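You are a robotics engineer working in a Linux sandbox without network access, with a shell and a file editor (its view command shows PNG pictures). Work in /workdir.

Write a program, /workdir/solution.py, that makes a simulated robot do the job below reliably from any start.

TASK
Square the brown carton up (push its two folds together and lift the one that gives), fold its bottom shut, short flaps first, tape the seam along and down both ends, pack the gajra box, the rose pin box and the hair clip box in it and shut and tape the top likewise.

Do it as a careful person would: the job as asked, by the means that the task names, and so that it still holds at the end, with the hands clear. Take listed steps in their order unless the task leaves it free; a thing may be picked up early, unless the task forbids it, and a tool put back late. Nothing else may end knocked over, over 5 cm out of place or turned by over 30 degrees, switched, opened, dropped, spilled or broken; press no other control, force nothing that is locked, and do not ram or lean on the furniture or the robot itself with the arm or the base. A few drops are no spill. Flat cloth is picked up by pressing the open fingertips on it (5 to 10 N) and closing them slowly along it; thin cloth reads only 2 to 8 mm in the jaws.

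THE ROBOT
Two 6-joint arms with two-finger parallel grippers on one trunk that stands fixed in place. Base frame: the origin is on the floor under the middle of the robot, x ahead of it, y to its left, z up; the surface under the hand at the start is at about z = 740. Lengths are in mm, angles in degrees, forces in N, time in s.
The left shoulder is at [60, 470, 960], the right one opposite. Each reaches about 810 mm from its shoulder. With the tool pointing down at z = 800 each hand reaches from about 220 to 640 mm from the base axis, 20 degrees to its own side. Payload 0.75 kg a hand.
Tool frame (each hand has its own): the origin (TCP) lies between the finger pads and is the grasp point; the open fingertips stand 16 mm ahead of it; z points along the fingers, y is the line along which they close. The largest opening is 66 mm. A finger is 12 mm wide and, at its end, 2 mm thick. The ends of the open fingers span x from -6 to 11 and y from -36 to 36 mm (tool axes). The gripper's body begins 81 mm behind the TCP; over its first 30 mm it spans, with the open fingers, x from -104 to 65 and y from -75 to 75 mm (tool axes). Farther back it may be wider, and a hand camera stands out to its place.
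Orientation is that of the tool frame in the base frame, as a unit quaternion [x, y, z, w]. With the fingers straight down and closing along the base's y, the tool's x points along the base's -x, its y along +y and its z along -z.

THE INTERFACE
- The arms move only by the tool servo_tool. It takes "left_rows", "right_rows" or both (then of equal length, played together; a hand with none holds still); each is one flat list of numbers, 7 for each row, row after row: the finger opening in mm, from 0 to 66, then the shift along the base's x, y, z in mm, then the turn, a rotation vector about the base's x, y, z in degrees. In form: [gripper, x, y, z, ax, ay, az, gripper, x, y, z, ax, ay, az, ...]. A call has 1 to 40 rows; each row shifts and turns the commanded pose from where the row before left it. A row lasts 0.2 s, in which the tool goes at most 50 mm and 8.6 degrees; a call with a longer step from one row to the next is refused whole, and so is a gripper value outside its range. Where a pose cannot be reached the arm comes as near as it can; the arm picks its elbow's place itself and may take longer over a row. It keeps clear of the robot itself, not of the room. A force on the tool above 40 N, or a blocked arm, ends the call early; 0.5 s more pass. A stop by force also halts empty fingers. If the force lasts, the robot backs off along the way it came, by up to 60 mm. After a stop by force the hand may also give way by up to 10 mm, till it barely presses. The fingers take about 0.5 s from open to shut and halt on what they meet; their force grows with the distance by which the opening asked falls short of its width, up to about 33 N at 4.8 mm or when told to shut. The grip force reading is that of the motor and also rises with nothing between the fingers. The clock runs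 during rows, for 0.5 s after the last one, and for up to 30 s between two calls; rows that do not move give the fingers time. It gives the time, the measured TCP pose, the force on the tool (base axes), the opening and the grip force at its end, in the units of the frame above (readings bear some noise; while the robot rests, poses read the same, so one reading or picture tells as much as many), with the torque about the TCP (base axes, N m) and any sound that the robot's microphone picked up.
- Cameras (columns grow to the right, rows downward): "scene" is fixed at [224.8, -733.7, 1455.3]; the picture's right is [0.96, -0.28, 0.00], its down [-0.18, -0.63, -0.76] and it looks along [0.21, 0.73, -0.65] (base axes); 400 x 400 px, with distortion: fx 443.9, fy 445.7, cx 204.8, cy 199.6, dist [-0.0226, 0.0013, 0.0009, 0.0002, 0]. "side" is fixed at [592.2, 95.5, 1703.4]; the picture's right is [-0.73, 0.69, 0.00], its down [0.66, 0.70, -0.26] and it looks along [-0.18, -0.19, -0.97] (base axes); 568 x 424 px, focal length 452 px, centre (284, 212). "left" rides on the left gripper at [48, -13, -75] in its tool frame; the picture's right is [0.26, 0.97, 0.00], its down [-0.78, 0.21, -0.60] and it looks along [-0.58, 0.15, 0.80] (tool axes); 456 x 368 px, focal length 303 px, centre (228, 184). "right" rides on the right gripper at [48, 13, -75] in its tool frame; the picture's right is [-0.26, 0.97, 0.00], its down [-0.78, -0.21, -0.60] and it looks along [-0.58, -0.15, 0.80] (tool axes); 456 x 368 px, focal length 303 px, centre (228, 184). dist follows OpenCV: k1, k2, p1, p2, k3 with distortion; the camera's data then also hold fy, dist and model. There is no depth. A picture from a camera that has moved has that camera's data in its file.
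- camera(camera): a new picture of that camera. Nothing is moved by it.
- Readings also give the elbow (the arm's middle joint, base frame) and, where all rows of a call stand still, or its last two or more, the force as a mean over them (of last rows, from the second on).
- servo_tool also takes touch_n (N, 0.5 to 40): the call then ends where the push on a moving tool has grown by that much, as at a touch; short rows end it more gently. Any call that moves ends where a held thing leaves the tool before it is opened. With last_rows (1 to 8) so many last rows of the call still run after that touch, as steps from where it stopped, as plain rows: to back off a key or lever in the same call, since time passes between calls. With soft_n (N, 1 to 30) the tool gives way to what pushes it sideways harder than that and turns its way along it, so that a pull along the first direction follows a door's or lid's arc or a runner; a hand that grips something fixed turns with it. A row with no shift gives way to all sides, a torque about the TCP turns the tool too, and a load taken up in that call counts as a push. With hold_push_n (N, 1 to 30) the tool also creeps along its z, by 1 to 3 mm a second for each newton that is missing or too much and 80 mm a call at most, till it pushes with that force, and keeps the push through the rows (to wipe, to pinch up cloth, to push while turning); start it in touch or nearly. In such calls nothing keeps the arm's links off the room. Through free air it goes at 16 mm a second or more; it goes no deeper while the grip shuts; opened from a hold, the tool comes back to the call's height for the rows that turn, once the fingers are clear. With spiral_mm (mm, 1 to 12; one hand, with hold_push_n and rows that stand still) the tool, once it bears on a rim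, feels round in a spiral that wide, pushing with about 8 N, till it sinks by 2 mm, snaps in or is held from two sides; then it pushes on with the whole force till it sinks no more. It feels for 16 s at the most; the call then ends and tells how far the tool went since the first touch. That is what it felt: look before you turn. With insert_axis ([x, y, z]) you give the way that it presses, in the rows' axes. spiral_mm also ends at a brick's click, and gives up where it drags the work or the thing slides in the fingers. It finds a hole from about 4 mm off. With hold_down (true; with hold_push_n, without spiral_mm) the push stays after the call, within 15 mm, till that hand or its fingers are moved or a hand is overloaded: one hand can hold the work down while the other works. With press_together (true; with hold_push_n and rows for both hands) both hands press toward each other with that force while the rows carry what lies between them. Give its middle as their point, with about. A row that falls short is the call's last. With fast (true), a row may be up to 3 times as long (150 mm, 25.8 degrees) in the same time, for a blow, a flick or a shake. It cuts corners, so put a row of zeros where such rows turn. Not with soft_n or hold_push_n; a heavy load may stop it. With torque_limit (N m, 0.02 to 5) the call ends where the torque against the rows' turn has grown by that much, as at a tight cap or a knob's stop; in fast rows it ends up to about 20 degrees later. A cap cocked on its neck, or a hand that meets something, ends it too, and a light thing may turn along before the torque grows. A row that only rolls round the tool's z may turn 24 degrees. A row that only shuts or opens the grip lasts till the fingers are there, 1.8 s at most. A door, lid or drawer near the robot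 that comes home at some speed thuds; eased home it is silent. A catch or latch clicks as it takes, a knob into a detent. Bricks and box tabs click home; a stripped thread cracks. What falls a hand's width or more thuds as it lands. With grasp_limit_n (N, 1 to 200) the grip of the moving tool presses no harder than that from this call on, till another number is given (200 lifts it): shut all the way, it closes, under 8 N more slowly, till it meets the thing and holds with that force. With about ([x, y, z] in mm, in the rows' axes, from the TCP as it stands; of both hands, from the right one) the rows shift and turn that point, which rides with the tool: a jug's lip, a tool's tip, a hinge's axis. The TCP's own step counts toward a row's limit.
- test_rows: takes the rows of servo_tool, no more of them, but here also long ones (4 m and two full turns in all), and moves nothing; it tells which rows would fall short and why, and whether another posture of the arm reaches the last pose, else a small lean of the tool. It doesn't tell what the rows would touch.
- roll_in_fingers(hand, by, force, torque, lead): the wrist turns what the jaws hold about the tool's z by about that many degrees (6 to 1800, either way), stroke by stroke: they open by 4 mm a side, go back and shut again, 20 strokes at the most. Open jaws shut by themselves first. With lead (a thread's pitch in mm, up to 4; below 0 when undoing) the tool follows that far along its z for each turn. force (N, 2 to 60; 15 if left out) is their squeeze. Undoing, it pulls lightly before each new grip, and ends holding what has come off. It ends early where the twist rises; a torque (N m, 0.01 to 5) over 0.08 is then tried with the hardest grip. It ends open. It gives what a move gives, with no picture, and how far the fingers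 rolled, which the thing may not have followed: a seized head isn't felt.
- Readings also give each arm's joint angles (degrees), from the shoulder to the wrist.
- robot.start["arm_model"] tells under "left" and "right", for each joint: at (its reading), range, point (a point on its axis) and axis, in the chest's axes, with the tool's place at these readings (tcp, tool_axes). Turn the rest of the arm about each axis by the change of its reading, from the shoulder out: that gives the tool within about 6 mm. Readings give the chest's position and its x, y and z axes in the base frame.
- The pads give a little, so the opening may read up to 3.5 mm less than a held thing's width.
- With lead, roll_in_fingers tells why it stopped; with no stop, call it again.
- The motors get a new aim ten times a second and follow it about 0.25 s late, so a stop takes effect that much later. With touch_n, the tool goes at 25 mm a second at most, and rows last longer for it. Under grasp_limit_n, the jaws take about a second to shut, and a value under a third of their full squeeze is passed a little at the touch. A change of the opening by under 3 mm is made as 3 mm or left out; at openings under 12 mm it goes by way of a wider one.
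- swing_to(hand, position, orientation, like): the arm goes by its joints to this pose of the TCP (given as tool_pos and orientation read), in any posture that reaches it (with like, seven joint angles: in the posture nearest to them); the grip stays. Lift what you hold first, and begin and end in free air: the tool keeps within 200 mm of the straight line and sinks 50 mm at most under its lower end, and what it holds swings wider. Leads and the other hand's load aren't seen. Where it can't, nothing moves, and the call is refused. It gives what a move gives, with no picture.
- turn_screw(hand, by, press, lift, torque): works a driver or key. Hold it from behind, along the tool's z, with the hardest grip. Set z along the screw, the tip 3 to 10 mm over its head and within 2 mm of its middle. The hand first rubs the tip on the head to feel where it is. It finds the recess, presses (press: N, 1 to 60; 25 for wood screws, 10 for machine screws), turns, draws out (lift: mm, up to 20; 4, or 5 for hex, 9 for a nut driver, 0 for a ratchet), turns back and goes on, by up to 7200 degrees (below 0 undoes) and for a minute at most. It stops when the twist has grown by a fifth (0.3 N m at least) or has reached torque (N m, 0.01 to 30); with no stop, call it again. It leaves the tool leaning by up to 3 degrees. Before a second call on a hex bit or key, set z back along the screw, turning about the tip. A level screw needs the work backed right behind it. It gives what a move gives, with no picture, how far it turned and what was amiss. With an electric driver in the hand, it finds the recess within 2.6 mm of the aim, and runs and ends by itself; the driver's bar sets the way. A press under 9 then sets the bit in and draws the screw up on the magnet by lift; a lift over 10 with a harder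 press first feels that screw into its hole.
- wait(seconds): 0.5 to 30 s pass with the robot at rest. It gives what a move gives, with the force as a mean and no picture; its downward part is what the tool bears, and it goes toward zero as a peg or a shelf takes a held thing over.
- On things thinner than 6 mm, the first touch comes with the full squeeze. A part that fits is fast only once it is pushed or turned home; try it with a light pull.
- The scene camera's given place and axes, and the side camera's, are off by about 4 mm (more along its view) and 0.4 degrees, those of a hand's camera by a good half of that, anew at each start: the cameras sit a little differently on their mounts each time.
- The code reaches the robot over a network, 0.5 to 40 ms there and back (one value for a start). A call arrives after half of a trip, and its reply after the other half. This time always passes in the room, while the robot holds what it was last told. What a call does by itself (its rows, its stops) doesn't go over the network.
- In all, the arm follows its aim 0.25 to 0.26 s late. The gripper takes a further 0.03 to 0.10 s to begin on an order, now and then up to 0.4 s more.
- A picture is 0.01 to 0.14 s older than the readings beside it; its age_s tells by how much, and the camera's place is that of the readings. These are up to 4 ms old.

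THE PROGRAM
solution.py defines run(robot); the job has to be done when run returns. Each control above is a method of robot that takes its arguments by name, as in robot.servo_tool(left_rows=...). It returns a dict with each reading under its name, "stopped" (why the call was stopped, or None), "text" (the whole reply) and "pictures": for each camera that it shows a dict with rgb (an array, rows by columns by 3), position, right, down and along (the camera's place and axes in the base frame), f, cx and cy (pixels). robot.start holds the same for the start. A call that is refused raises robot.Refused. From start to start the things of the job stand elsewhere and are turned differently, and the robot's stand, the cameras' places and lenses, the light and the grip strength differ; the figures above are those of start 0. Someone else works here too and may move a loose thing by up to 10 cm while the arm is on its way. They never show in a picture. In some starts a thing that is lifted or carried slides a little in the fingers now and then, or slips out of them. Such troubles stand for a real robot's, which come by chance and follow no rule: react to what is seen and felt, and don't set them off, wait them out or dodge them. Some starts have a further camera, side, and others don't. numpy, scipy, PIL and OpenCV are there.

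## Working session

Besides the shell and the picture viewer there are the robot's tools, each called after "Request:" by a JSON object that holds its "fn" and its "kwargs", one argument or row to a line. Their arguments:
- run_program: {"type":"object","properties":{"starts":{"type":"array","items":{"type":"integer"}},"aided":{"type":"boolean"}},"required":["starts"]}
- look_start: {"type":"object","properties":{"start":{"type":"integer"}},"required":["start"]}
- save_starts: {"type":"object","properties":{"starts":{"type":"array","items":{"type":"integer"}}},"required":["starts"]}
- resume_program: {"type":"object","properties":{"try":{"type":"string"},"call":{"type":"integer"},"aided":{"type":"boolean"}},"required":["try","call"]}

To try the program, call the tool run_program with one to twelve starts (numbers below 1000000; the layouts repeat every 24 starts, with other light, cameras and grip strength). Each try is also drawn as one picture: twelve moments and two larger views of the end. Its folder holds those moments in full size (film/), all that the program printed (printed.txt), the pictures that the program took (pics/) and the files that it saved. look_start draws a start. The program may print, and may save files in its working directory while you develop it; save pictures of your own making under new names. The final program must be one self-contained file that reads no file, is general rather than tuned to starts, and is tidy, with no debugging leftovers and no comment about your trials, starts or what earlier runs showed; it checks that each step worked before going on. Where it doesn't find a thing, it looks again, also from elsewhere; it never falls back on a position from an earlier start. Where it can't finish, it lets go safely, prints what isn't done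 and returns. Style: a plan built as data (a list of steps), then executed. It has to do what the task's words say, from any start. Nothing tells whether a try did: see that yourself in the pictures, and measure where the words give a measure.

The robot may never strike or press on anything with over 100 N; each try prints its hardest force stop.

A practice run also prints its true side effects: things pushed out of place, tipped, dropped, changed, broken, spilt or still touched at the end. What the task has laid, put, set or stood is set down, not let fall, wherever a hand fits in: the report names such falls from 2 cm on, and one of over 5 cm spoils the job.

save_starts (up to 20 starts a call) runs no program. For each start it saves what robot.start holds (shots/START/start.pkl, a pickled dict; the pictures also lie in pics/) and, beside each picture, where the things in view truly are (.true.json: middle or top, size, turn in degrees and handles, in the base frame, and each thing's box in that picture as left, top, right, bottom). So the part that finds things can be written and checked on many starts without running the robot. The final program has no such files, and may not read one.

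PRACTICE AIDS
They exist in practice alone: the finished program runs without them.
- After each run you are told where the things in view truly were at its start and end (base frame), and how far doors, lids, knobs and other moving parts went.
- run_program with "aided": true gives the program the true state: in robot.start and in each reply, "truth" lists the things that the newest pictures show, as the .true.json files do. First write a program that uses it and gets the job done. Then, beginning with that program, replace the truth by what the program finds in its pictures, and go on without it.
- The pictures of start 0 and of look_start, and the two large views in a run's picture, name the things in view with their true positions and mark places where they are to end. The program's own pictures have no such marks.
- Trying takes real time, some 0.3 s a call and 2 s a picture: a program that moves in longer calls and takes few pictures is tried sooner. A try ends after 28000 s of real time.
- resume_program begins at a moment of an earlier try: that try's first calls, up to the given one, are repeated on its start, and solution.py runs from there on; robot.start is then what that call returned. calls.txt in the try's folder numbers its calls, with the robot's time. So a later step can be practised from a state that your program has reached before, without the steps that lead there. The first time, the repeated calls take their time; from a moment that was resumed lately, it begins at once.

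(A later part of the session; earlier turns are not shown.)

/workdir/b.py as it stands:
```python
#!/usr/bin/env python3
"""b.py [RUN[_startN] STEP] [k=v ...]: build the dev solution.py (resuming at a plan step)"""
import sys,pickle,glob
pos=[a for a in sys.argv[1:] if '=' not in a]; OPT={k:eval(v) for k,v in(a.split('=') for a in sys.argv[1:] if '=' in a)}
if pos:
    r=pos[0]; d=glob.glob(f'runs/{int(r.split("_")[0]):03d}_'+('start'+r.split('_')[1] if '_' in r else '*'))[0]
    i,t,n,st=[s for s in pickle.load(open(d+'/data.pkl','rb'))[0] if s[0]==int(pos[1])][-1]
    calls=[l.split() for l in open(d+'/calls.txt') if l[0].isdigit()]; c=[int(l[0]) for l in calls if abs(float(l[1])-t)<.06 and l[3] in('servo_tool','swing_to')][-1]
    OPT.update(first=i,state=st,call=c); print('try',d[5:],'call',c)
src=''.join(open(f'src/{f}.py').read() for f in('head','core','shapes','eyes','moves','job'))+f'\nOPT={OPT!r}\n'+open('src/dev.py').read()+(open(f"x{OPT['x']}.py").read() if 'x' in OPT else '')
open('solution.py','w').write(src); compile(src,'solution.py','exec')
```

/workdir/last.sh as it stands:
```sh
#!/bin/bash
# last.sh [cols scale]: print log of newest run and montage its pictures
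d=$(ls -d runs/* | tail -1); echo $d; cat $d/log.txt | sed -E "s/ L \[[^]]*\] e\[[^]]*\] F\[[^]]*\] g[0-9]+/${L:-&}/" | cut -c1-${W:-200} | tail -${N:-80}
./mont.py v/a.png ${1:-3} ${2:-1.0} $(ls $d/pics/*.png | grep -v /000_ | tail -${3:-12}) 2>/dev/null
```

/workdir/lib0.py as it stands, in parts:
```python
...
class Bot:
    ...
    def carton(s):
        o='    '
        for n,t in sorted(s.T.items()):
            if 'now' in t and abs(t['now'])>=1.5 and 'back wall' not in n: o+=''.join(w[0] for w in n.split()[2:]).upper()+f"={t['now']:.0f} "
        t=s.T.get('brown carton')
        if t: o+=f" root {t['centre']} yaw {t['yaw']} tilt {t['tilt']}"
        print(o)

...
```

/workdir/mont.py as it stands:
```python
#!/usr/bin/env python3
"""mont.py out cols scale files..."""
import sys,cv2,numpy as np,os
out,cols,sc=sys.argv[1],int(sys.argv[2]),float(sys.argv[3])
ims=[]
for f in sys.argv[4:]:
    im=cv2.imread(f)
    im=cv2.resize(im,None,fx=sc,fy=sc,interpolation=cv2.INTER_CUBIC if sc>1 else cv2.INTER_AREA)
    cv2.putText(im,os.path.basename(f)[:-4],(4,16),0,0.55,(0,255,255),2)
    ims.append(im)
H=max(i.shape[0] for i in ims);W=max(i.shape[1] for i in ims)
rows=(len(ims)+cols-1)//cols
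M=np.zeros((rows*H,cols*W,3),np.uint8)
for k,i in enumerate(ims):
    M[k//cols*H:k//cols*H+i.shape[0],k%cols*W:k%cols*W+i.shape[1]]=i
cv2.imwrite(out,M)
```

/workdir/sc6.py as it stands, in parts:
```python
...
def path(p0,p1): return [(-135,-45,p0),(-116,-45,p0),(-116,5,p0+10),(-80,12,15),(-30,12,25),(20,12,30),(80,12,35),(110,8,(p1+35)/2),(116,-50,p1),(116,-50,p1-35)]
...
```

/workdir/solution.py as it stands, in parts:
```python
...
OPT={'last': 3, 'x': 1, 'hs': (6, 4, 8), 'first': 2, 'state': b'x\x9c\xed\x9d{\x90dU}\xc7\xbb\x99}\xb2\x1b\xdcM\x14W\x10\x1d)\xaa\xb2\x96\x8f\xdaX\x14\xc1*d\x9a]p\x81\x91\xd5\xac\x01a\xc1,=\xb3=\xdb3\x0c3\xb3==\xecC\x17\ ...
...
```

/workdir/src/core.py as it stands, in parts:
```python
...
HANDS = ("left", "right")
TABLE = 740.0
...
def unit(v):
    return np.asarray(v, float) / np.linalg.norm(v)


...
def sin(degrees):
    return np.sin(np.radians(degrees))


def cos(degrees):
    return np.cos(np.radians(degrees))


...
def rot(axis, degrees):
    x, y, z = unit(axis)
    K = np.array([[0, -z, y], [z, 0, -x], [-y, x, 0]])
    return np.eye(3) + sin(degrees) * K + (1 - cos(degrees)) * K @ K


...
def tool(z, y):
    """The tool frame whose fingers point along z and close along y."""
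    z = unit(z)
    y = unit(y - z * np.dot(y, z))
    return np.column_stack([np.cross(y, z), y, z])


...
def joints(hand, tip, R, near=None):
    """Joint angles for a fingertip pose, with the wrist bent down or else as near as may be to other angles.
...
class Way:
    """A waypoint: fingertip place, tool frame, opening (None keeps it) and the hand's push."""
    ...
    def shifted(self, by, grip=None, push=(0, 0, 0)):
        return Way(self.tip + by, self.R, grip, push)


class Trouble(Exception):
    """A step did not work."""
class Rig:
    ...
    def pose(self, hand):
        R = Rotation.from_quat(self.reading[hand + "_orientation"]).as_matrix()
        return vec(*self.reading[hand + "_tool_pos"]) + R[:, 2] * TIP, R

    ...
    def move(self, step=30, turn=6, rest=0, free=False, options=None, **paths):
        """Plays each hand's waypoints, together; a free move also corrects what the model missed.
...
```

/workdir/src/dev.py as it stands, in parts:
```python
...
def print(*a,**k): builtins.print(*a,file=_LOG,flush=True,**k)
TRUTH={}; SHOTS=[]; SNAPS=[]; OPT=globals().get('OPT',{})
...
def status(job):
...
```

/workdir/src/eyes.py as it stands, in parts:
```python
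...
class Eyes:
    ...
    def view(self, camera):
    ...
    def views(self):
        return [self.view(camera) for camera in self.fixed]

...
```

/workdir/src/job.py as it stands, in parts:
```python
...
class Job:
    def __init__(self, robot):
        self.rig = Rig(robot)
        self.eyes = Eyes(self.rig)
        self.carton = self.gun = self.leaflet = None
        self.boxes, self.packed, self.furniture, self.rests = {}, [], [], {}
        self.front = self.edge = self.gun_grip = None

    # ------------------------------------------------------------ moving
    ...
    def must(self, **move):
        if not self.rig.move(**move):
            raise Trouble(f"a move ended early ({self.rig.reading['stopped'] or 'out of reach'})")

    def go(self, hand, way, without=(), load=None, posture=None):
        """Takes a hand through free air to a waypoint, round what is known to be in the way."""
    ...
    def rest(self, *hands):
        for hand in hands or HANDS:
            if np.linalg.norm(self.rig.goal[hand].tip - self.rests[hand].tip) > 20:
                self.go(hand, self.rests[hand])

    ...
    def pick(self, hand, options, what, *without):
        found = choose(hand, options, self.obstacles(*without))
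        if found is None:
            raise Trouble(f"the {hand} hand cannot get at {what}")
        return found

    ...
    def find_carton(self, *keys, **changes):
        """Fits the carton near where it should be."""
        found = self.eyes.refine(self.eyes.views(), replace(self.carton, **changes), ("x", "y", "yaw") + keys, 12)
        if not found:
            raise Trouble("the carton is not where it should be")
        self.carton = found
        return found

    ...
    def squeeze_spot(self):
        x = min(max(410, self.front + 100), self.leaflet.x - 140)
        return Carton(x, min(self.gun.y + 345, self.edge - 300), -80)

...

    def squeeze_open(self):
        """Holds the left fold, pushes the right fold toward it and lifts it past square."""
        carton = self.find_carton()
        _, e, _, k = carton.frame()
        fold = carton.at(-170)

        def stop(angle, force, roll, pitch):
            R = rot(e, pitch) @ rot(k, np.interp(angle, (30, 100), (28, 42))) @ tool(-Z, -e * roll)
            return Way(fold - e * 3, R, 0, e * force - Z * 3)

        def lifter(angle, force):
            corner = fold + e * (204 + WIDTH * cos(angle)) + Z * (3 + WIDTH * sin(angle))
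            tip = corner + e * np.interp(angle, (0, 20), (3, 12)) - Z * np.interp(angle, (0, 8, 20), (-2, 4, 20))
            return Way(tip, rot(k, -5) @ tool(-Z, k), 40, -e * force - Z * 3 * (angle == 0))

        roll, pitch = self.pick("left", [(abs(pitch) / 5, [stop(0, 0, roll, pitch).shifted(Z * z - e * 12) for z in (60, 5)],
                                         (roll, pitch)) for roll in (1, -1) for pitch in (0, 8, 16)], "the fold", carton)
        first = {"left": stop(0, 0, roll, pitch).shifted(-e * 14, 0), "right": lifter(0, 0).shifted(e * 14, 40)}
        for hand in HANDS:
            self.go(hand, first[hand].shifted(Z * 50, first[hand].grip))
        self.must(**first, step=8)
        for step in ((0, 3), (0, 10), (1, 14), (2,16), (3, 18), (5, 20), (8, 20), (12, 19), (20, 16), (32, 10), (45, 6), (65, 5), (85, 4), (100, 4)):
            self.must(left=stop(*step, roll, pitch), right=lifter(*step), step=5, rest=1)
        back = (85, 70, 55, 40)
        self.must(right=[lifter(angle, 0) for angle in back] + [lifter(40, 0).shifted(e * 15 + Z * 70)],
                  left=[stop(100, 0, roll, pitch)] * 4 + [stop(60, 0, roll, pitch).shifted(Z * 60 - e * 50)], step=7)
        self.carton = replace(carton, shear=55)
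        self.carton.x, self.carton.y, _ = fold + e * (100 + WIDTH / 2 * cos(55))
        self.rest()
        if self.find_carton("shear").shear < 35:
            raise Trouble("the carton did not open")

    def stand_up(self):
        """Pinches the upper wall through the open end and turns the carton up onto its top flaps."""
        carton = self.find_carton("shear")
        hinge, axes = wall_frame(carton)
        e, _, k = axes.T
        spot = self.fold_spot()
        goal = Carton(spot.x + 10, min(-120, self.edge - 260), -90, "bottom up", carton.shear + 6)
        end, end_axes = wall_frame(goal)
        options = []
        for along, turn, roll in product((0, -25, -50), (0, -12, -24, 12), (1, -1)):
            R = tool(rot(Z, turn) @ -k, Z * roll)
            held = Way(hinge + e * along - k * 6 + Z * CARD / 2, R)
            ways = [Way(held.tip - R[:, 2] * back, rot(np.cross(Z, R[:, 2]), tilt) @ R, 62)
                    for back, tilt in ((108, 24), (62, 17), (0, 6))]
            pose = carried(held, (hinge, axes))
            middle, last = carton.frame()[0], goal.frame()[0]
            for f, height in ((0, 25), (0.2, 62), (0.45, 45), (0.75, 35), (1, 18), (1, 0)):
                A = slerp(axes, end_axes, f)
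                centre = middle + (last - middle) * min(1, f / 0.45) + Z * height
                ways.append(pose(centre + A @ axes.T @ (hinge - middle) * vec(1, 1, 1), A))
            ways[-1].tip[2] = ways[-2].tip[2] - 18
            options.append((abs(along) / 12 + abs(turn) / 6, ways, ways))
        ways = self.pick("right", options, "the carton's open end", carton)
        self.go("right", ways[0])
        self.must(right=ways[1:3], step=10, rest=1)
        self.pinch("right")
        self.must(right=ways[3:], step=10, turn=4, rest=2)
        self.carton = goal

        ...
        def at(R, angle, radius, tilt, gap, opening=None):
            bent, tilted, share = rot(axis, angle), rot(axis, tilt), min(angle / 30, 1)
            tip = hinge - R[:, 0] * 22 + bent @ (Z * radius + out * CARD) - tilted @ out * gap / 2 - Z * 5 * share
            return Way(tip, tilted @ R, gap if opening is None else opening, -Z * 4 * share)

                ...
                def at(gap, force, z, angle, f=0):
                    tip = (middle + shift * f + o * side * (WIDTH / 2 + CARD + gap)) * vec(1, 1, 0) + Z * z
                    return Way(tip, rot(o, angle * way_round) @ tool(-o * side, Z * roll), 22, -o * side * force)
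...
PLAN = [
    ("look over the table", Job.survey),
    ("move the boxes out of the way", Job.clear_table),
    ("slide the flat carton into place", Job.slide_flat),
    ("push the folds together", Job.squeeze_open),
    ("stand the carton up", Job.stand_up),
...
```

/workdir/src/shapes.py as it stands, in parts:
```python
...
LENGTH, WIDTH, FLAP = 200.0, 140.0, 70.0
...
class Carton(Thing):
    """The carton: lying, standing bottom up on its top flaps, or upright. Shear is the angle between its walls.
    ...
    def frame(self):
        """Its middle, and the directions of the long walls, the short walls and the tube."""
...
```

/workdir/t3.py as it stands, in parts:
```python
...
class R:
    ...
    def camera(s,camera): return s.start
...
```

```bash
cd /workdir && ./last.sh 2 1.2 4
```

```text
runs/066_start1
== 2 slide the flat carton into place [63|28] T 392,-202,-96 sh2
  carton 387,-202,-96 sh2 err -5,-0,-0 T 392,-202,-96 sh2
  carton 416,-125,-81 sh2 err -5,-0,0 T 421,-125,-81 sh2
== 3 exp [87|37] T 421,-125,-81 sh2
  carton 416,-125,-81 sh2 err -5,-0,0 T 421,-125,-81 sh2
[ 43.  41. 103.  84.  23. -24.] [   9.   36.  107.   44.   46. -124.]
table LW 2.0 [99|43] L[392 53 757] e[6 -6 17] F[-7 8 25] g0 R[447 -320 748] e[0 -1 7] F[-10 -6 25] g41 T 421,-125,-81 sh2
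h 6 z0 748.3 752.7 LW 2.0 [102|46] L[400 43 758] e[12 -5 18] F[-4 7 23] g0 R[447 -312 753] e[0 1 -1] F[1 0 -2] g40 T 421,-125,-81 sh2
 F3 z756.2 LW 2.0 [104|48] L[401 41 758] e[13 -4 18] F[-3 8 21] g0 R[444 -289 756] e[0 10 2] F[2 0 0] g40 T 421,-123,-81 sh2
 F7 z757.3 LW 2.0 [105|50] L[398 33 759] e[10 -11 19] F[0 5 15] g0 R[439 -275 757] e[-6 24 3] F[2 0 -1] g40 T 420,-110,-83 sh2
 F10 z758.3 LW 2.0 [106|52] L[387 24 761] e[-1 -21 21] F[1 3 10] g0 R[435 -267 758] e[-9 32 4] F[2 0 -1] g40 T 418,-104,-83 sh2
 F12 z758.7 LW 2.0 [107|54] L[386 23 761] e[-2 -22 21] F[1 3 10] g0 R[431 -261 759] e[-13 38 5] F[1 0 -2] g40 T 420,-100,-84 sh2
 F14 z760.1 LW 2.0 [108|56] L[378 15 762] e[-11 -30 22] F[1 2 7] g0 R[429 -254 760] e[-15 45 6] F[2 0 0] g40 T 420,-96,-85 sh2
 F16 z760.7 LW 2.0 [109|58] L[375 13 762] e[-13 -31 22] F[1 3 6] g0 R[425 -248 761] e[-19 51 7] F[1 -1 -1] g40 T 420,-90,-87 sh2
 F17.5 z760.7 LW 2.0 [110|60] L[370 9 763] e[-19 -36 23] F[-1 3 4] g0 R[423 -245 761] e[-22 54 7] F[0 -2 -2] g40 T 421,-88,-87 sh2
h 4 z0 748.3 752.1 LW 2.0 [116|66] L[382 29 761] e[-6 -18 21] F[-7 1 25] g0 R[447 -313 752] e[1 0 -1] F[0 0 -2] g40 T 421,-88,-87 sh2
 F3 z753.9 LW 2.0 [118|68] L[384 26 761] e[-4 -19 21] F[-6 2 21] g0 R[442 -289 754] e[-2 10 1] F[1 0 -3] g40 T 421,-88,-87 sh2
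 F7 z756.4 LW 2.0 [119|70] L[383 20 762] e[-5 -24 22] F[-3 1 15] g0 R[439 -276 756] e[-6 23 3] F[2 1 -2] g40 T 421,-88,-87 sh2
 F10 z758.3 LW 2.0 [120|72] L[382 17 763] e[-6 -28 23] F[1 0 10] g0 R[434 -266 758] e[-10 33 5] F[2 1 -1] g40 T 421,-88,-87 sh2
 F12 z758.6 LW 2.0 [121|74] L[381 16 763] e[-7 -29 23] F[1 0 9] g0 R[431 -260 759] e[-13 38 6] F[1 1 -1] g40 T 421,-88,-87 sh2
 F14 z758.6 LW 2.0 [122|76] L[376 13 762] e[-12 -32 22] F[1 2 4] g0 R[428 -255 759] e[-16 44 6] F[1 1 -2] g40 T 421,-88,-87 sh2
 F16 z760.3 LW 2.0 [123|78] L[374 12 762] e[-15 -33 22] F[1 1 4] g0 R[426 -247 760] e[-19 51 7] F[1 0 -1] g40 T 421,-88,-87 sh2
 F17.5 z760.6 LW 2.0 [124|80] L[371 9 763] e[-17 -35 23] F[1 1 3] g0 R[424 -245 761] e[-20 54 8] F[2 -2 -1] g40 T 421,-88,-88 sh2
h 8 z0 748.3 755.1 LW 2.0 [126|83] L[385 38 752] e[-3 -10 12] F[-8 1 24] g0 R[448 -312 755] e[2 1 0] F[2 0 -2] g40 T 421,-88,-88 sh2
 F3 z757.1 LW 2.0 [128|85] L[390 37 751] e[2 -8 11] F[-4 6 15] g0 R[442 -289 757] e[-2 10 2] F[2 0 -1] g40 T 421,-88,-88 sh2
 F7 z759.0 LW 2.0 [129|87] L[390 34 753] e[ 2 -11 13] F[0 4 9] g0 R[438 -275 759] e[-7 24 4] F[2 0 -2] g40 T 421,-88,-88 sh2
 F10 z760.2 LW 2.0 [130|89] L[378 23 753] e[-11 -21 13] F[-2 3 3] g0 R[434 -267 760] e[-10 32 5] F[2 0 -1] g40 T 421,-88,-88 sh2
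 F12 z760.3 LW 2.0 [131|91] L[374 19 754] e[-14 -25 14] F[-2 1 2] g0 R[431 -261 760] e[-14 38 5] F[0 0 -1] g40 T 421,-88,-88 sh2
 F14 z761.3 LW 2.0 [132|93] L[371 16 756] e[-18 -29 16] F[-1 2 1] g0 R[429 -255 761] e[-15 43 6] F[2 2 -2] g40 T 421,-88,-88 sh2
 F16 z762.3 LW 2.0 [133|95] L[368 11 759] e[-20 -34 19] F[-1 2 2] g0 R[425 -248 762] e[-20 51 7] F[0 -1 0] g40 T 421,-88,-88 sh2
 F17.5 z762.8 LW 2.0 [134|97] L[368 10 758] e[-21 -34 18] F[0 2 2] g0 R[422 -244 763] e[-22 55 7] F[-1 -1 -1] g40 T 421,-88,-88 sh2
== END [135|102] L[379 23 756] e[-9 -21 16] F[-1 -6 17] g0 lag26 R[447 -299 757] e[3 0 1] F[2 1 -2] g40 T 421,-88,-88 sh2
real 70s
```

```bash
cd /workdir && cat > x1.py <<'E'

def lw(job,tag=''):
    job.rig.robot.camera(camera='side'); print(tag,'LW',TRUTH['brown carton left wall']['now'],status(job))
def exp(self):
    rig=self.rig; carton=self.find_carton(); _,e,_,k=carton.frame()
    RL=rot(k,OPT.get('tl',32))@tool(-Z,-e); RR=max((rot(k,-12)@tool(-Z,e*r) for r in(1,-1)),key=lambda R:-abs(joints('right',carton.at(170),R)[5]))
    far=RR[:,1]*np.sign(RR[:,1]@e)*30
    print(joints('left',carton.at(-173),RL),joints('right',carton.at(178),RR))
    def L(F,off=0): return Way(carton.at(-168-off,0,743),RL,0,e*F-Z*3)
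    def R(F,z,off=0,dn=0): return Way(carton.at(171+off,0,z)-far,RR,60,-e*F-Z*dn)
    self.go('left',L(0,14).shifted(Z*50,0)); self.go('right',R(0,790,30))
    rig.move(left=L(0,14),right=R(0,741,30,4),step=6,rest=2); lw(self,'table')
    zf=lambda:(lambda p,R:(p+R[:,1]*np.sign(R[:,1]@e)*30)[2])(*rig.pose('right'))
    z0=zf()
    for h in OPT.get('hs',(6,)):
        z=z0+h
        rig.move(left=L(1,3),right=R(0,z,14),step=3,rest=2,free=0)
        for off in (12,8,5,3):
            z-=zf()-(z0+h); rig.move(right=R(0,z,off),rest=1)
        lw(self,f'h {h} z0 {z0:.1f} {zf():.1f}')
        for F in (3,7,10,12,14,16,17.5):
            ok=rig.move(left=L(F),right=R(F,z),step=4,rest=1); lw(self,f' F{F} z{zf():.1f}')
            if not ok or TRUTH['brown carton left wall']['now']>6: break
        if TRUTH['brown carton left wall']['now']>6: break
        rig.move(left=L(1),right=R(0,z),step=4)
    self.eyes.views(); self.eyes.view('right'); self.eyes.view('left')
PLAN[3]=('exp',exp)
E
./b.py 65 3 last=3 x=1 hs=7,5,9
```

```text
try 065_start1 call 36
```

Request:
{"fn": "resume_program", "kwargs": {
  "try": "065_start1",
  "call": 36,
  "aided": true
}}

```text
start 1: the program ran to its end; ended at 140 s after 73 calls; force stops 0; side effects: carton is still touched; picture: runs/067_start1/film.png
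truly, at the start (base frame, mm): brown carton middle [399.0, -132.0, 742.0], turned -96.0 degrees; gajra box middle [331.0, 94.0, 758.0], turned -87.0 degrees; brown carton inside top [360.0, -128.0, 813.0], turned -96.0 degrees; rose pin box middle [476.0, 47.0, 755.0], turned -46.0 degrees; hair clip box middle [611.0, 98.0, 757.0], turned 100.0 degrees; brown carton back wall middle [385.0, -271.0, 751.0], turned to 178.0 degrees (shut 90.0, open 0.0); brown carton back bottom flap middle [304.0, -263.0, 751.0], turned to 0.0 degrees (shut 90.0, open 0.0); brown carton right bottom flap middle [305.0, -293.0, 744.0], turned to -0.0 degrees (shut 90.0, open 0.0); brown carton front bottom flap middle [318.0, -124.0, 742.0], turned to 0.0 degrees (shut 90.0, open 0.0); brown carton left wall middle [402.0, -102.0, 748.0], turned to 2.0 degrees (shut 90.0, open 0.0); brown carton left bottom flap middle [325.0, -94.0, 748.0], turned to 0.0 degrees (shut 90.0, open 0.0); brown carton back top flap middle [466.0, -279.0, 751.0], turned to 0.0 degrees (shut 90.0, open 0.0); brown carton front top flap middle [480.0, -140.0, 742.0], turned to 0.0 degrees (shut 90.0, open 0.0); brown carton left top flap middle [479.0, -110.0, 748.0], turned to 0.0 degrees (shut 90.0, open 0.0); red tape gun middle [471.0, -481.0, 769.0], turned 2.0 degrees; carton leaflet middle [741.0, -231.0, 873.0], turned -89.0 degrees
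truly, at the end (base frame, mm): brown carton middle [408.0, -131.0, 742.0], turned -80.0 degrees; gajra box middle [321.0, 153.0, 758.0], turned -180.0 degrees; brown carton inside top [369.0, -139.0, 814.0], turned -80.0 degrees; rose pin box middle [461.0, 154.0, 755.0], turned 0.0 degrees; hair clip box middle [611.0, 98.0, 757.0], turned 100.0 degrees; brown carton back wall middle [433.0, -269.0, 751.0], turned to 178.0 degrees (shut 90.0, open 0.0); brown carton left wall middle [402.0, -102.0, 748.0], turned to 2.0 degrees (shut 90.0, open 0.0); brown carton back bottom flap middle [353.0, -284.0, 750.0], turned to 0.0 degrees (shut 90.0, open 0.0); brown carton left bottom flap middle [326.0, -116.0, 748.0], turned to 0.0 degrees (shut 90.0, open 0.0); brown carton left top flap middle [479.0, -88.0, 748.0], turned to 0.0 degrees (shut 90.0, open 0.0); brown carton back top flap middle [513.0, -255.0, 751.0], turned to 0.0 degrees (shut 90.0, open 0.0); brown carton front bottom flap middle [328.0, -146.0, 742.0], turned to 0.2 degrees (shut 90.0, open 0.0); brown carton front top flap middle [488.0, -117.0, 742.0], turned to 0.2 degrees (shut 90.0, open 0.0); red tape gun middle [471.0, -482.0, 769.0], turned 2.0 degrees; carton leaflet middle [741.0, -231.0, 873.0], turned -89.0 degrees; silk kerchief middle [463.0, -741.0, 765.0], its own corners [[355.0, -760.0, 804.0], [375.0, -645.0, 740.0], [603.0, -779.0, 741.0], [513.0, -865.0, 776.0]], 27% lying open
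truly, parts that move: brown carton back wall turns from 90 (shut) to 0 (open) degrees: 178 at the start, 178 to 178 on the way, 178 at the end; brown carton back bottom flap turns from 90 (shut) to 0 (open) degrees: 0 at the start, 0 to 0 on the way, 0 at the end; brown carton right bottom flap turns from 90 (shut) to 0 (open) degrees: -0 at the start, -0 to -0 on the way, 0 at the end; brown carton front bottom flap turns from 90 (shut) to 0 (open) degrees: 0 at the start, 0 to 0.2 on the way, 0.2 at the end; brown carton left wall turns from 90 (shut) to 0 (open) degrees: 2 at the start, 2 to 2 on the way, 2 at the end; brown carton left bottom flap turns from 90 (shut) to 0 (open) degrees: 0 at the start, 0 to 0 on the way, 0 at the end; brown carton back top flap turns from 90 (shut) to 0 (open) degrees: 0 at the start, 0 to 0 on the way, 0 at the end; brown carton front top flap turns from 90 (shut) to 0 (open) degrees: 0 at the start, 0 to 0.2 on the way, 0.2 at the end
```

```bash
cd /workdir && ./last.sh 2 1.2 4
```

```text
runs/067_start1
== 3 exp [86|36] T 420,-199,-80 sh2
  carton 415,-200,-80 sh2 err -4,-2,0 T 420,-199,-80 sh2
[52. 48. 82. 36. 26. 33.] [  7.  32. 109.  18.  41. -17.]
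table LW 2.0 [96|42] L[382 -21 744] e[-2 1 1] F[-5 7 8] g0 R[442 -370 747] e[-3 0 -1] F[-3 -2 11] g59 T 420,-199,-80 sh2
h 7 z0 740.5 748.1 LW 2.0 [102|48] L[387 -29 744] e[2 3 1] F[-4 10 8] g0 R[440 -344 754] e[-1 -1 -1] F[0 0 -1] g60 T 419,-198,-80 sh2
 F3 z748.1 LW 2.0 [103|50] L[388 -31 744] e[2 4 1] F[-5 12 10] g0 R[439 -337 754] e[-1 3 0] F[2 -5 2] g60 T 420,-198,-80 sh2
 F7 z748.2 LW 2.0 [104|52] L[389 -33 744] e[3 2 1] F[-4 16 7] g0 lag31 R[439 -338 755] e[0 2 0] F[ 2 -10 3] g62 lag26 T 420,-199,-80 sh2
 F10 z748.5 LW 2.0 [105|54] L[389 -33 744] e[3 2 1] F[-4 16 6] g0 lag40 R[439 -337 755] e[-1 3 0] F[ 4 -13 3] g62 lag35 T 420,-199,-80 sh2
 F12 z748.5 LW 2.0 [107|56] L[389 -33 744] e[3 2 1] F[-4 18 4] g0 lag46 R[439 -337 755] e[0 3 0] F[ 4 -16 5] g63 lag40 T 420,-199,-80 sh2
 F14 z748.6 LW 2.0 [108|58] L[389 -33 745] e[3 2 2] F[-4 21 2] g0 lag52 R[440 -336 755] e[0 4 0] F[ 4 -20 3] g64 lag47 T 420,-199,-80 sh2
 F16 z748.6 LW 2.0 [109|60] L[389 -33 745] e[3 2 2] F[-5 22 1] g0 lag58 R[440 -336 755] e[0 4 0] F[ 3 -21 3] g64 lag53 T 420,-199,-80 sh2
 F17.5 z749.0 LW 2.0 [110|62] L[388 -34 744] e[2 1 1] F[-4 24 0] g0 lag63 R[440 -336 756] e[0 4 1] F[ 4 -25 2] g65 lag57 T 420,-199,-80 sh2
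h 5 z0 740.5 745.5 LW 2.0 [117|69] L[388 -33 744] e[2 -1 1] F[2 -4 4] g0 R[437 -345 752] e[-3 -2 -4] F[1 0 -2] g60 T 420,-199,-80 sh2
 F3 z745.9 LW 2.0 [118|71] L[388 -34 744] e[2 1 1] F[-4 9 6] g0 R[435 -339 752] e[-5 1 -3] F[0 -5 -2] g61 T 422,-199,-80 sh2
 F7 z746.2 LW 2.0 [119|73] L[388 -35 744] e[2 0 1] F[-3 13 3] g0 lag30 R[435 -339 753] e[-5 1 -3] F[ 2 -10 -2] g63 lag29 T 422,-200,-80 sh2
 F10 z747.2 LW 2.0 [120|75] L[388 -35 744] e[2 0 1] F[-2 14 4] g0 lag39 R[437 -338 754] e[-2 2 -2] F[ 4 -14 -1] g64 lag37 T 422,-200,-80 sh2
 F12 z747.2 LW 2.0 [121|77] L[388 -35 744] e[2 0 1] F[-3 18 1] g0 lag45 R[437 -338 754] e[-3 2 -2] F[ 3 -18 -1] g64 lag43 T 422,-200,-79 sh2
 F14 z747.2 LW 2.0 [122|79] L[388 -35 744] e[2 0 1] F[-3 18 1] g0 lag52 R[436 -338 754] e[-4 2 -2] F[ 2 -19 -2] g64 lag49 T 422,-200,-80 sh2
 F16 z747.3 LW 2.0 [123|81] L[388 -35 744] e[2 0 1] F[-3 21 4] g0 lag58 R[437 -338 754] e[-2 2 -2] F[ 5 -22 0] g64 lag55 T 422,-200,-80 sh2
 F17.5 z748.3 LW 2.0 [124|83] L[388 -35 744] e[2 0 1] F[-3 22 6] g0 lag63 R[438 -337 755] e[-2 3 -1] F[ 4 -26 0] g65 lag59 T 423,-200,-79 sh2
h 9 z0 740.5 749.9 LW 2.0 [131|90] L[388 -34 744] e[3 -2 1] F[2 -3 5] g0 R[440 -344 756] e[0 -1 0] F[3 0 0] g60 T 420,-200,-80 sh2
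 F3 z749.8 LW 2.0 [132|92] L[388 -34 744] e[2 1 1] F[-3 9 6] g0 R[437 -339 756] e[-2 1 0] F[1 -5 -2] g61 T 420,-199,-80 sh2
 F7 z749.9 LW 2.0 [133|94] L[388 -34 744] e[2 1 1] F[-2 12 4] g0 lag30 R[438 -339 756] e[-2 1 0] F[ 2 -10 2] g62 lag27 T 420,-200,-80 sh2
 F10 z749.9 LW 2.0 [134|96] L[388 -34 744] e[2 1 1] F[-3 16 8] g0 lag40 R[438 -338 756] e[-2 2 0] F[ 3 -14 0] g63 lag36 T 420,-200,-80 sh2
 F12 z750.1 LW 2.0 [136|98] L[388 -34 744] e[2 1 1] F[-4 18 5] g0 lag46 R[438 -337 757] e[-2 3 0] F[ 3 -17 2] g64 lag41 T 420,-200,-80 sh2
 F14 z750.3 LW 2.0 [137|100] L[388 -34 744] e[2 1 1] F[-5 22 4] g0 lag52 R[439 -337 757] e[-1 3 0] F[ 4 -19 0] g64 lag47 T 421,-200,-80 sh2
 F16 z750.3 LW 2.0 [138|102] L[388 -35 744] e[2 1 1] F[-4 22 0] g0 lag58 R[439 -336 757] e[-1 4 1] F[ 3 -23 0] g65 lag53 T 421,-200,-80 sh2
 F17.5 z750.3 LW 2.0 [138|104] L[387 -35 745] e[1 0 2] F[-5 24 1] g0 lag62 R[439 -336 757] e[-1 4 1] F[ 5 -25 -1] g65 lag58 T 421,-200,-80 sh2
== END [140|109] L[388 -35 744] e[2 0 1] F[-1 1 7] g0 R[439 -341 756] e[-1 -1 0] F[2 0 -1] g60 T 420,-200,-80 sh2
real 67s
```

```bash
cd /workdir && sed -i 's/rig.move(left=L(F),right=R(F,z),step=4,rest=1)/rig.move(left=L(F),right=R(F,z+(F>5)*F*1.0),step=4,rest=1)/' x1.py && ./b.py 65 3 last=3 x=1 hs=7,5,9
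```

```text
try 065_start1 call 36
```

Request:
{"fn": "resume_program", "kwargs": {
  "try": "065_start1",
  "call": 36,
  "aided": true
}}

```text
start 1: the program ran to its end; ended at 106 s after 22 calls; force stops 0; side effects: carton is still touched; carton right is still touched; carton back is still touched; picture: runs/068_start1/film.png
truly, at the start (base frame, mm): brown carton middle [399.0, -132.0, 742.0], turned -96.0 degrees; gajra box middle [331.0, 94.0, 758.0], turned -87.0 degrees; brown carton inside top [360.0, -128.0, 813.0], turned -96.0 degrees; rose pin box middle [476.0, 47.0, 755.0], turned -46.0 degrees; hair clip box middle [611.0, 98.0, 757.0], turned 100.0 degrees; brown carton back wall middle [385.0, -271.0, 751.0], turned to 178.0 degrees (shut 90.0, open 0.0); brown carton back bottom flap middle [304.0, -263.0, 751.0], turned to 0.0 degrees (shut 90.0, open 0.0); brown carton right bottom flap middle [305.0, -293.0, 744.0], turned to -0.0 degrees (shut 90.0, open 0.0); brown carton front bottom flap middle [318.0, -124.0, 742.0], turned to 0.0 degrees (shut 90.0, open 0.0); brown carton left wall middle [402.0, -102.0, 748.0], turned to 2.0 degrees (shut 90.0, open 0.0); brown carton left bottom flap middle [325.0, -94.0, 748.0], turned to 0.0 degrees (shut 90.0, open 0.0); brown carton back top flap middle [466.0, -279.0, 751.0], turned to 0.0 degrees (shut 90.0, open 0.0); brown carton front top flap middle [480.0, -140.0, 742.0], turned to 0.0 degrees (shut 90.0, open 0.0); brown carton left top flap middle [479.0, -110.0, 748.0], turned to 0.0 degrees (shut 90.0, open 0.0); red tape gun middle [471.0, -481.0, 769.0], turned 2.0 degrees; carton leaflet middle [741.0, -231.0, 873.0], turned -89.0 degrees
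truly, at the end (base frame, mm): brown carton middle [409.0, -130.0, 742.0], turned -80.0 degrees; gajra box middle [321.0, 153.0, 758.0], turned -180.0 degrees; brown carton inside top [370.0, -137.0, 814.0], turned -80.0 degrees; rose pin box middle [461.0, 154.0, 755.0], turned 0.0 degrees; hair clip box middle [611.0, 98.0, 757.0], turned 100.0 degrees; brown carton back wall middle [432.0, -267.0, 761.0], turned to 173.7 degrees (shut 90.0, open 0.0); brown carton left wall middle [404.0, -100.0, 753.0], turned to 6.3 degrees (shut 90.0, open 0.0); brown carton right bottom flap middle [361.0, -310.0, 749.0], turned to 0.0 degrees (shut 90.0, open 0.0); brown carton back bottom flap middle [352.0, -281.0, 761.0], turned to 0.0 degrees (shut 90.0, open 0.0); brown carton left bottom flap middle [327.0, -113.0, 753.0], turned to 0.0 degrees (shut 90.0, open 0.0); brown carton left top flap middle [480.0, -87.0, 753.0], turned to 0.0 degrees (shut 90.0, open 0.0); brown carton back top flap middle [512.0, -253.0, 761.0], turned to 0.0 degrees (shut 90.0, open 0.0); brown carton front bottom flap middle [329.0, -144.0, 742.0], turned to 0.1 degrees (shut 90.0, open 0.0); brown carton front top flap middle [489.0, -116.0, 742.0], turned to 0.0 degrees (shut 90.0, open 0.0); red tape gun middle [471.0, -482.0, 769.0], turned 2.0 degrees; carton leaflet middle [741.0, -231.0, 873.0], turned -89.0 degrees
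truly, parts that move: brown carton back wall turns from 90 (shut) to 0 (open) degrees: 178 at the start, 173.7 to 178 on the way, 173.7 at the end; brown carton back bottom flap turns from 90 (shut) to 0 (open) degrees: 0 at the start, 0 to 0 on the way, 0 at the end; brown carton right bottom flap turns from 90 (shut) to 0 (open) degrees: -0 at the start, -0 to -0 on the way, 0 at the end; brown carton front bottom flap turns from 90 (shut) to 0 (open) degrees: 0 at the start, 0 to 0.1 on the way, 0.1 at the end; brown carton left wall turns from 90 (shut) to 0 (open) degrees: 2 at the start, 2 to 6.3 on the way, 6.3 at the end; brown carton left bottom flap turns from 90 (shut) to 0 (open) degrees: 0 at the start, 0 to 0 on the way, 0 at the end; brown carton back top flap turns from 90 (shut) to 0 (open) degrees: 0 at the start, 0 to 0 on the way, 0 at the end; brown carton front top flap turns from 90 (shut) to 0 (open) degrees: 0 at the start, 0 to 0 on the way, 0 at the end
```

```bash
cd /workdir && ./last.sh 2 1.2 4
```

```text
runs/068_start1
== 3 exp [86|36] T 420,-199,-80 sh2
  carton 415,-200,-80 sh2 err -4,-2,0 T 420,-199,-80 sh2
[52. 48. 82. 36. 26. 33.] [  7.  32. 109.  18.  41. -17.]
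table LW 2.0 [96|42] L[382 -21 744] e[-2 0 1] F[-4 7 8] g0 R[442 -370 747] e[-3 0 0] F[-4 -2 12] g59 T 420,-199,-80 sh2
h 7 z0 740.6 747.9 LW 2.0 [102|48] L[387 -29 744] e[2 3 1] F[-4 9 10] g0 R[437 -344 754] e[-3 -1 -2] F[0 0 -2] g60 T 420,-197,-81 sh2
 F3 z747.9 LW 2.0 [103|50] L[388 -31 744] e[2 4 1] F[-6 13 10] g0 R[436 -338 754] e[-4 2 -2] F[1 -3 -2] g60 T 420,-198,-81 sh2
 F7 z754.7 LW 2.0 [104|52] L[388 -33 744] e[2 2 1] F[-4 13 5] g0 lag30 R[437 -338 761] e[-3 2 -3] F[ 3 -10 -2] g62 lag29 T 420,-199,-81 sh2
 F10 z758.7 LW 6.3 [105|54] L[388 -33 744] e[2 2 1] F[-4 15 6] g0 lag40 R[437 -337 765] e[-2 3 -1] F[ 3 -12 -1] g62 lag37 T 420,-198,-80 sh6
== END [105|58] L[388 -33 744] e[2 2 1] F[-4 15 6] g0 lag40 R[437 -337 765] e[-2 3 -1] F[ 3 -12 -1] g62 lag37 T 420,-198,-80 sh6
real 17s
```

```bash
cd /workdir && python3 - <<'E'
s=open('src/job.py').read()
old=s[s.index("    def squeeze_open(self):"):s.index("    def stand_up(self):")]
new='''    def squeeze_open(self):
        """Holds the left fold, pushes the right fold toward it and lifts it past square. The flat carton gives only
        when it is pushed right at its creases, so the height of the right one is measured from the table."""
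        rig, carton = self.rig, self.find_carton()
        _, e, _, k = carton.frame()
        fold = carton.at(-170, 0, TABLE + 3)
        lift = min((rot(k, 12) @ tool(-Z, e * roll) for roll in (1, -1)), key=lambda R: abs(joints("right", fold, R)[5]))
        finger = lift[:, 1] * np.sign(lift[:, 1] @ e) * 30

        def stop(angle, force, roll, pitch):
            R = rot(e, pitch) @ rot(k, -np.interp(angle, (30, 100), (30, 42))) @ tool(-Z, -e * roll)
            return Way(fold + e * 2, R, 0, e * force - Z * 3)

        def lifter(angle, force, height=0):
            corner = fold + e * (LENGTH + 1 + WIDTH * cos(angle)) + Z * (WIDTH * sin(angle) + height)
            return Way(corner - finger, lift, 60, -unit(corner - fold) * force)

        roll, pitch = self.pick("left", [(abs(pitch) / 5, [stop(0, 0, roll, pitch).shifted(Z * z - e * 14) for z in (60, 5)],
                                         (roll, pitch)) for roll in (1, -1) for pitch in (0, 8, 16)], "the fold", carton)
        first = {"left": stop(0, 0, roll, pitch).shifted(-e * 16, 0, -Z * 2), "right": lifter(0, 0).shifted(e * 22 - Z, 60, -Z * 3)}
        for hand in HANDS:
            self.go(hand, first[hand].shifted(Z * 50, first[hand].grip))
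        self.must(**first, step=6, rest=2)
        crease = rig.pose("right")[0][2] + 7 + (0, -2, 2)[self.attempt % 3]
        height = crease - lifter(2, 0).tip[2]
        for gap in (20, 16, 13, 10):
            self.must(left=stop(0, 1, roll, pitch), right=lifter(2, 0, height).shifted(e * gap), step=4, rest=1)
            height += crease - rig.pose("right")[0][2]
        force = 13 + 1.5 * min(self.attempt, 2)
        for arc in (((2, 3), (2, 6)), ((5, 9),), ((9, force),), ((22, force), (35, 10), (50, 7), (70, 5), (85, 4), (100, 4))):
            self.must(left=[stop(*step, roll, pitch) for step in arc], right=[lifter(*step, height) for step in arc], step=4, rest=1)
        rig.move(right=rig.goal["right"], rest=10)
        back = (85, 70, 55, 40)
        self.must(right=[lifter(angle, 0, 3) for angle in back[:2]] + [lifter(70, 0, 8).shifted(e * 45), lifter(70, 0, 70).shifted(e * 50)],
                  left=[stop(100, 0, roll, pitch)] * 3 + [stop(60, 0, roll, pitch).shifted(Z * 60 - e * 50)], step=7)
        self.carton = replace(carton, shear=55)
        self.carton.x, self.carton.y, _ = fold + e * (100 + WIDTH / 2 * cos(55))
        self.rest()
        if self.find_carton("shear").shear < 35:
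            raise Trouble("the carton did not open")

'''
s=s.replace(old,new)
s=s.replace("min(self.gun.y + 345, self.edge - 300), -80)","min(self.gun.y + 305, self.edge - 385), -84)")
s=s.replace("self.front = self.edge = self.gun_grip = None","self.front = self.edge = self.gun_grip = None\n        self.attempt = 0")
open('src/job.py','w').write(s)
E
python3 - <<'E'
import sys; sys.path.insert(0,'/workdir')
exec(''.join(open(f'/workdir/src/{f}.py').read() for f in('head','core','shapes')))
c=Carton(400,-200,-80); _,e,_,k=c.frame(); print(e,k,(rot(k,32)@tool(-Z,-e))[:,2],(rot(k,-12)@tool(-Z,e))[:,2])
E
```

```text
[ 0.17364818 -0.98480775  0.        ] [-0.98480775 -0.17364818  0.        ] [ 0.09201951 -0.5218686  -0.8480481 ] [-0.03610349  0.20475305 -0.9781476 ]
```

```bash
cd /workdir && sed -i 's/lift = min((rot(k, 12)/lift = min((rot(k, -12)/; s/rot(k, -np.interp(angle, (30, 100), (30, 42)))/rot(k, np.interp(angle, (30, 100), (30, 42)))/' src/job.py && ./b.py 65 3 last=7 verbose=2
```

```text
try 065_start1 call 36
```

Request:
{"fn": "resume_program", "kwargs": {
  "try": "065_start1",
  "call": 36,
  "aided": true
}}

```text
start 1: the program ran to its end; ended at 137 s after 35 calls; force stops 0; side effects: none; picture: runs/069_start1/film.png
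truly, at the start (base frame, mm): brown carton middle [399.0, -132.0, 742.0], turned -96.0 degrees; gajra box middle [331.0, 94.0, 758.0], turned -87.0 degrees; brown carton inside top [360.0, -128.0, 813.0], turned -96.0 degrees; rose pin box middle [476.0, 47.0, 755.0], turned -46.0 degrees; hair clip box middle [611.0, 98.0, 757.0], turned 100.0 degrees; brown carton back wall middle [385.0, -271.0, 751.0], turned to 178.0 degrees (shut 90.0, open 0.0); brown carton back bottom flap middle [304.0, -263.0, 751.0], turned to 0.0 degrees (shut 90.0, open 0.0); brown carton right bottom flap middle [305.0, -293.0, 744.0], turned to -0.0 degrees (shut 90.0, open 0.0); brown carton front bottom flap middle [318.0, -124.0, 742.0], turned to 0.0 degrees (shut 90.0, open 0.0); brown carton left wall middle [402.0, -102.0, 748.0], turned to 2.0 degrees (shut 90.0, open 0.0); brown carton left bottom flap middle [325.0, -94.0, 748.0], turned to 0.0 degrees (shut 90.0, open 0.0); brown carton back top flap middle [466.0, -279.0, 751.0], turned to 0.0 degrees (shut 90.0, open 0.0); brown carton front top flap middle [480.0, -140.0, 742.0], turned to 0.0 degrees (shut 90.0, open 0.0); brown carton left top flap middle [479.0, -110.0, 748.0], turned to 0.0 degrees (shut 90.0, open 0.0); red tape gun middle [471.0, -481.0, 769.0], turned 2.0 degrees; carton leaflet middle [741.0, -231.0, 873.0], turned -89.0 degrees
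truly, at the end (base frame, mm): brown carton middle [407.0, -133.0, 742.0], turned -79.0 degrees; gajra box middle [321.0, 153.0, 758.0], turned -180.0 degrees; brown carton inside top [368.0, -140.0, 813.0], turned -79.0 degrees; rose pin box middle [461.0, 154.0, 755.0], turned 0.0 degrees; hair clip box middle [611.0, 98.0, 757.0], turned 100.0 degrees; red tape gun middle [471.0, -481.0, 769.0], turned 2.0 degrees; brown carton right bottom flap middle [359.0, -293.0, 794.0], turned to 0.0 degrees (shut 90.0, open 0.0); brown carton back bottom flap middle [345.0, -241.0, 848.0], turned to 0.0 degrees (shut 90.0, open 0.0); silk kerchief middle [463.0, -741.0, 765.0], its own corners [[355.0, -760.0, 804.0], [375.0, -645.0, 740.0], [603.0, -779.0, 741.0], [513.0, -865.0, 776.0]], 27% lying open; brown carton right wall middle [435.0, -279.0, 794.0], turned to 47.3 degrees (shut 90.0, open 0.0); brown carton back wall middle [425.0, -226.0, 848.0], turned to 132.7 degrees (shut 90.0, open 0.0)
truly, parts that move: brown carton back wall turns from 90 (shut) to 0 (open) degrees: 178 at the start, 83.6 to 178 on the way, 132.7 at the end; brown carton back bottom flap turns from 90 (shut) to 0 (open) degrees: 0 at the start, 0 to 0 on the way, 0 at the end; brown carton right bottom flap turns from 90 (shut) to 0 (open) degrees: -0 at the start, -0 to -0 on the way, 0 at the end; brown carton front bottom flap turns from 90 (shut) to 0 (open) degrees: 0 at the start, 0 to 1.3 on the way, 1.3 at the end; brown carton left wall turns from 90 (shut) to 0 (open) degrees: 2 at the start, 2 to 96.5 on the way, 47.3 at the end; brown carton left bottom flap turns from 90 (shut) to 0 (open) degrees: 0 at the start, 0 to 0 on the way, 0 at the end; brown carton back top flap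 turns from 90 (shut) to 0 (open) degrees: 0 at the start, 0 to 0 on the way, 0 at the end; brown carton front top flap turns from 90 (shut) to 0 (open) degrees: 0 at the start, 0 to 0.1 on the way, 0.1 at the end
```

```bash
cd /workdir && ./last.sh 4 0.7 12
```

```text
runs/069_start1
== 3 push the folds together [86|36] T 420,-199,-80 sh2
  carton 415,-200,-80 sh2 err -4,-2,0 T 420,-199,-80 sh2
   [96|42] L[382 -19 744] e[-2 0 1] F[-3 4 4] g0 R[440 -363 747] e[-4 -1 -2] F[-4 -2 10] g60 T 420,-199,-80 sh2
   [98|44] L[389 -31 744] e[3 4 1] F[-5 9 9] g0 R[440 -362 751] e[-3 -2 -3] F[0 0 -1] g60 T 420,-199,-80 sh2
   [99|46] L[389 -31 744] e[3 4 1] F[-6 10 8] g0 R[439 -357 753] e[-4 -1 -3] F[1 0 -2] g60 T 420,-199,-80 sh2
   [100|48] L[389 -31 744] e[3 4 1] F[-6 10 9] g0 R[438 -354 754] e[-4 -1 -3] F[1 -1 -1] g60 T 420,-199,-80 sh2
   [101|50] L[389 -31 744] e[3 4 1] F[-5 10 10] g0 R[439 -351 754] e[-3 -1 -2] F[2 1 -1] g60 T 420,-199,-80 sh2
   [103|52] L[389 -33 744] e[3 2 1] F[-1 11 2] g0 lag29 R[437 -338 755] e[-3 2 -1] F[1 -9 3] g61 T 419,-199,-80 sh2
   [104|54] L[389 -33 744] e[3 2 1] F[-3 13 3] g0 lag38 R[435 -338 759] e[-5 1 -4] F[ 2 -11 -1] g62 lag36 T 418,-200,-80 sh4
   [106|56] L[389 -34 744] e[3 1 1] F[-4 17 0] g0 lag50 R[437 -336 771] e[-3 2 -2] F[ 2 -17 0] g63 lag47 T 419,-199,-80 sh8
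   [119|59] L[394 -28 742] e[8 8 -1] F[-1 8 3] g0 lag25 R[422 -197 890] e[10 -18 1] F[-3 -15 7] g62 lag36 T 415,-132,-80 sh96
   [122|61] L[394 -28 742] e[8 8 -1] F[-2 9 3] g0 lag25 R[422 -197 890] e[10 -18 1] F[-2 -14 8] g62 lag36 T 415,-132,-79 sh96
   [129|63] L[379 17 799] e[2 3 -4] F[3 -3 -2] g0 R[433 -299 949] e[0 0 -2] F[0 1 -2] g60 T 416,-180,-79 sh47
  carton 410,-177,-78 sh50 err -6,2,1 T 416,-180,-79 sh47
== 4 stand the carton up [136|67] T 416,-180,-79 sh47
  carton 410,-177,-78 sh50 err -6,2,1 T 416,-180,-79 sh47
!! FAILED Trouble("the right hand cannot get at the carton's open end") ['run:1496', 'stand_up:1040', 'pick:790']
[136|71] T 416,-180,-79 sh47
real 44s
```

```bash
cd /workdir && cat t4.py; python3 t4.py | tail -70
```

```text
exec(open('t3.py').read().split('for d in sorted')[0])
O={}
for d in sorted(glob.glob('shots/*'),key=lambda d:(int(d[6:])%24,int(d[6:]))):
    s=int(d[6:]); T=lay.layout(s); eyes=Eyes(Rig(R(d))); V=eyes.views(); l=eyes.find_leaflet(V)
    ym=max(T[n]['centre'][1] for n in BOXES)
    left=eyes.find_edge(V,90,np.arange(ym+20,340,2.),np.arange(-760,-320,5.)); front=-eyes.find_edge(V,180,np.arange(-350,-170,2.),np.arange(-left+20,-left+760,5.))
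    O.setdefault(s%24,[]).append('F%.0f L%.0f leaf %.0f,%.0f'%(front,left,l.x,l.y))
for k,v in O.items(): print(k,' | '.join(v))
0 F208 L224 leaf 602,-186 | F210 L220 leaf 598,-196 | F204 L228 leaf 608,-175
1 F248 L178 leaf 646,-228 | F256 L174 leaf 662,-227
2 F256 L274 leaf 632,-227 | F254 L270 leaf 641,-240 | F254 L266 leaf 637,-218
3 F210 L224 leaf 602,-176 | F210 L226 leaf 612,-180 | F204 L224 leaf 596,-180
4 F210 L220 leaf 550,37 | F306 L216 leaf 791,-294
5 F260 L118 leaf 656,-288 | F250 L116 leaf 649,-273 | F250 L118 leaf 647,-278 | F258 L124 leaf 657,-273
6 F252 L271 leaf 644,-128 | F252 L273 leaf 639,-152 | F252 L311 leaf 642,-132
7 F258 L256 leaf 619,-135 | F254 L278 leaf 619,-126
8 F210 L228 leaf 598,-170 | F258 L222 leaf 594,-190
9 F246 L226 leaf 624,-130 | F254 L226 leaf 617,-157 | F252 L218 leaf 623,-147
10 F262 L278 leaf 660,-125 | F176 L274 leaf 652,-130 | F250 L268 leaf 642,-125
11 F252 L222 leaf 638,-151 | F262 L220 leaf 638,-156
12 F258 L276 leaf 652,-140 | F252 L270 leaf 648,-120 | F254 L272 leaf 646,-130 | F256 L258 leaf 650,-135
13 F252 L258 leaf 654,-117 | F246 L252 leaf 640,-115 | F250 L266 leaf 651,-137
14 F206 L226 leaf 540,-84 | F268 L220 leaf 534,-110
15 F264 L271 leaf 633,-193 | F252 L273 leaf 631,-188 | F256 L271 leaf 640,-206 | F254 L269 leaf 637,-198
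16 F216 L269 leaf 601,-139 | F206 L275 leaf 592,-120 | F242 L281 leaf 600,-145
17 F306 L217 leaf 680,-216 | F300 L217 leaf 677,-242 | F302 L223 leaf 678,-231
18 F248 L218 leaf 615,-112 | F250 L220 leaf 618,-108
19 F258 L270 leaf 596,-116 | F250 L270 leaf 598,-105 | F254 L270 leaf 596,-105
20 F254 L270 leaf 636,-135 | F256 L266 leaf 638,-135
21 F250 L267 leaf 622,-60
22 F210 L228 leaf 612,-175 | F202 L216 leaf 602,-190 | F206 L222 leaf 604,-185
23 F252 L270 leaf 658,-150 | F260 L274 leaf 654,-165
```

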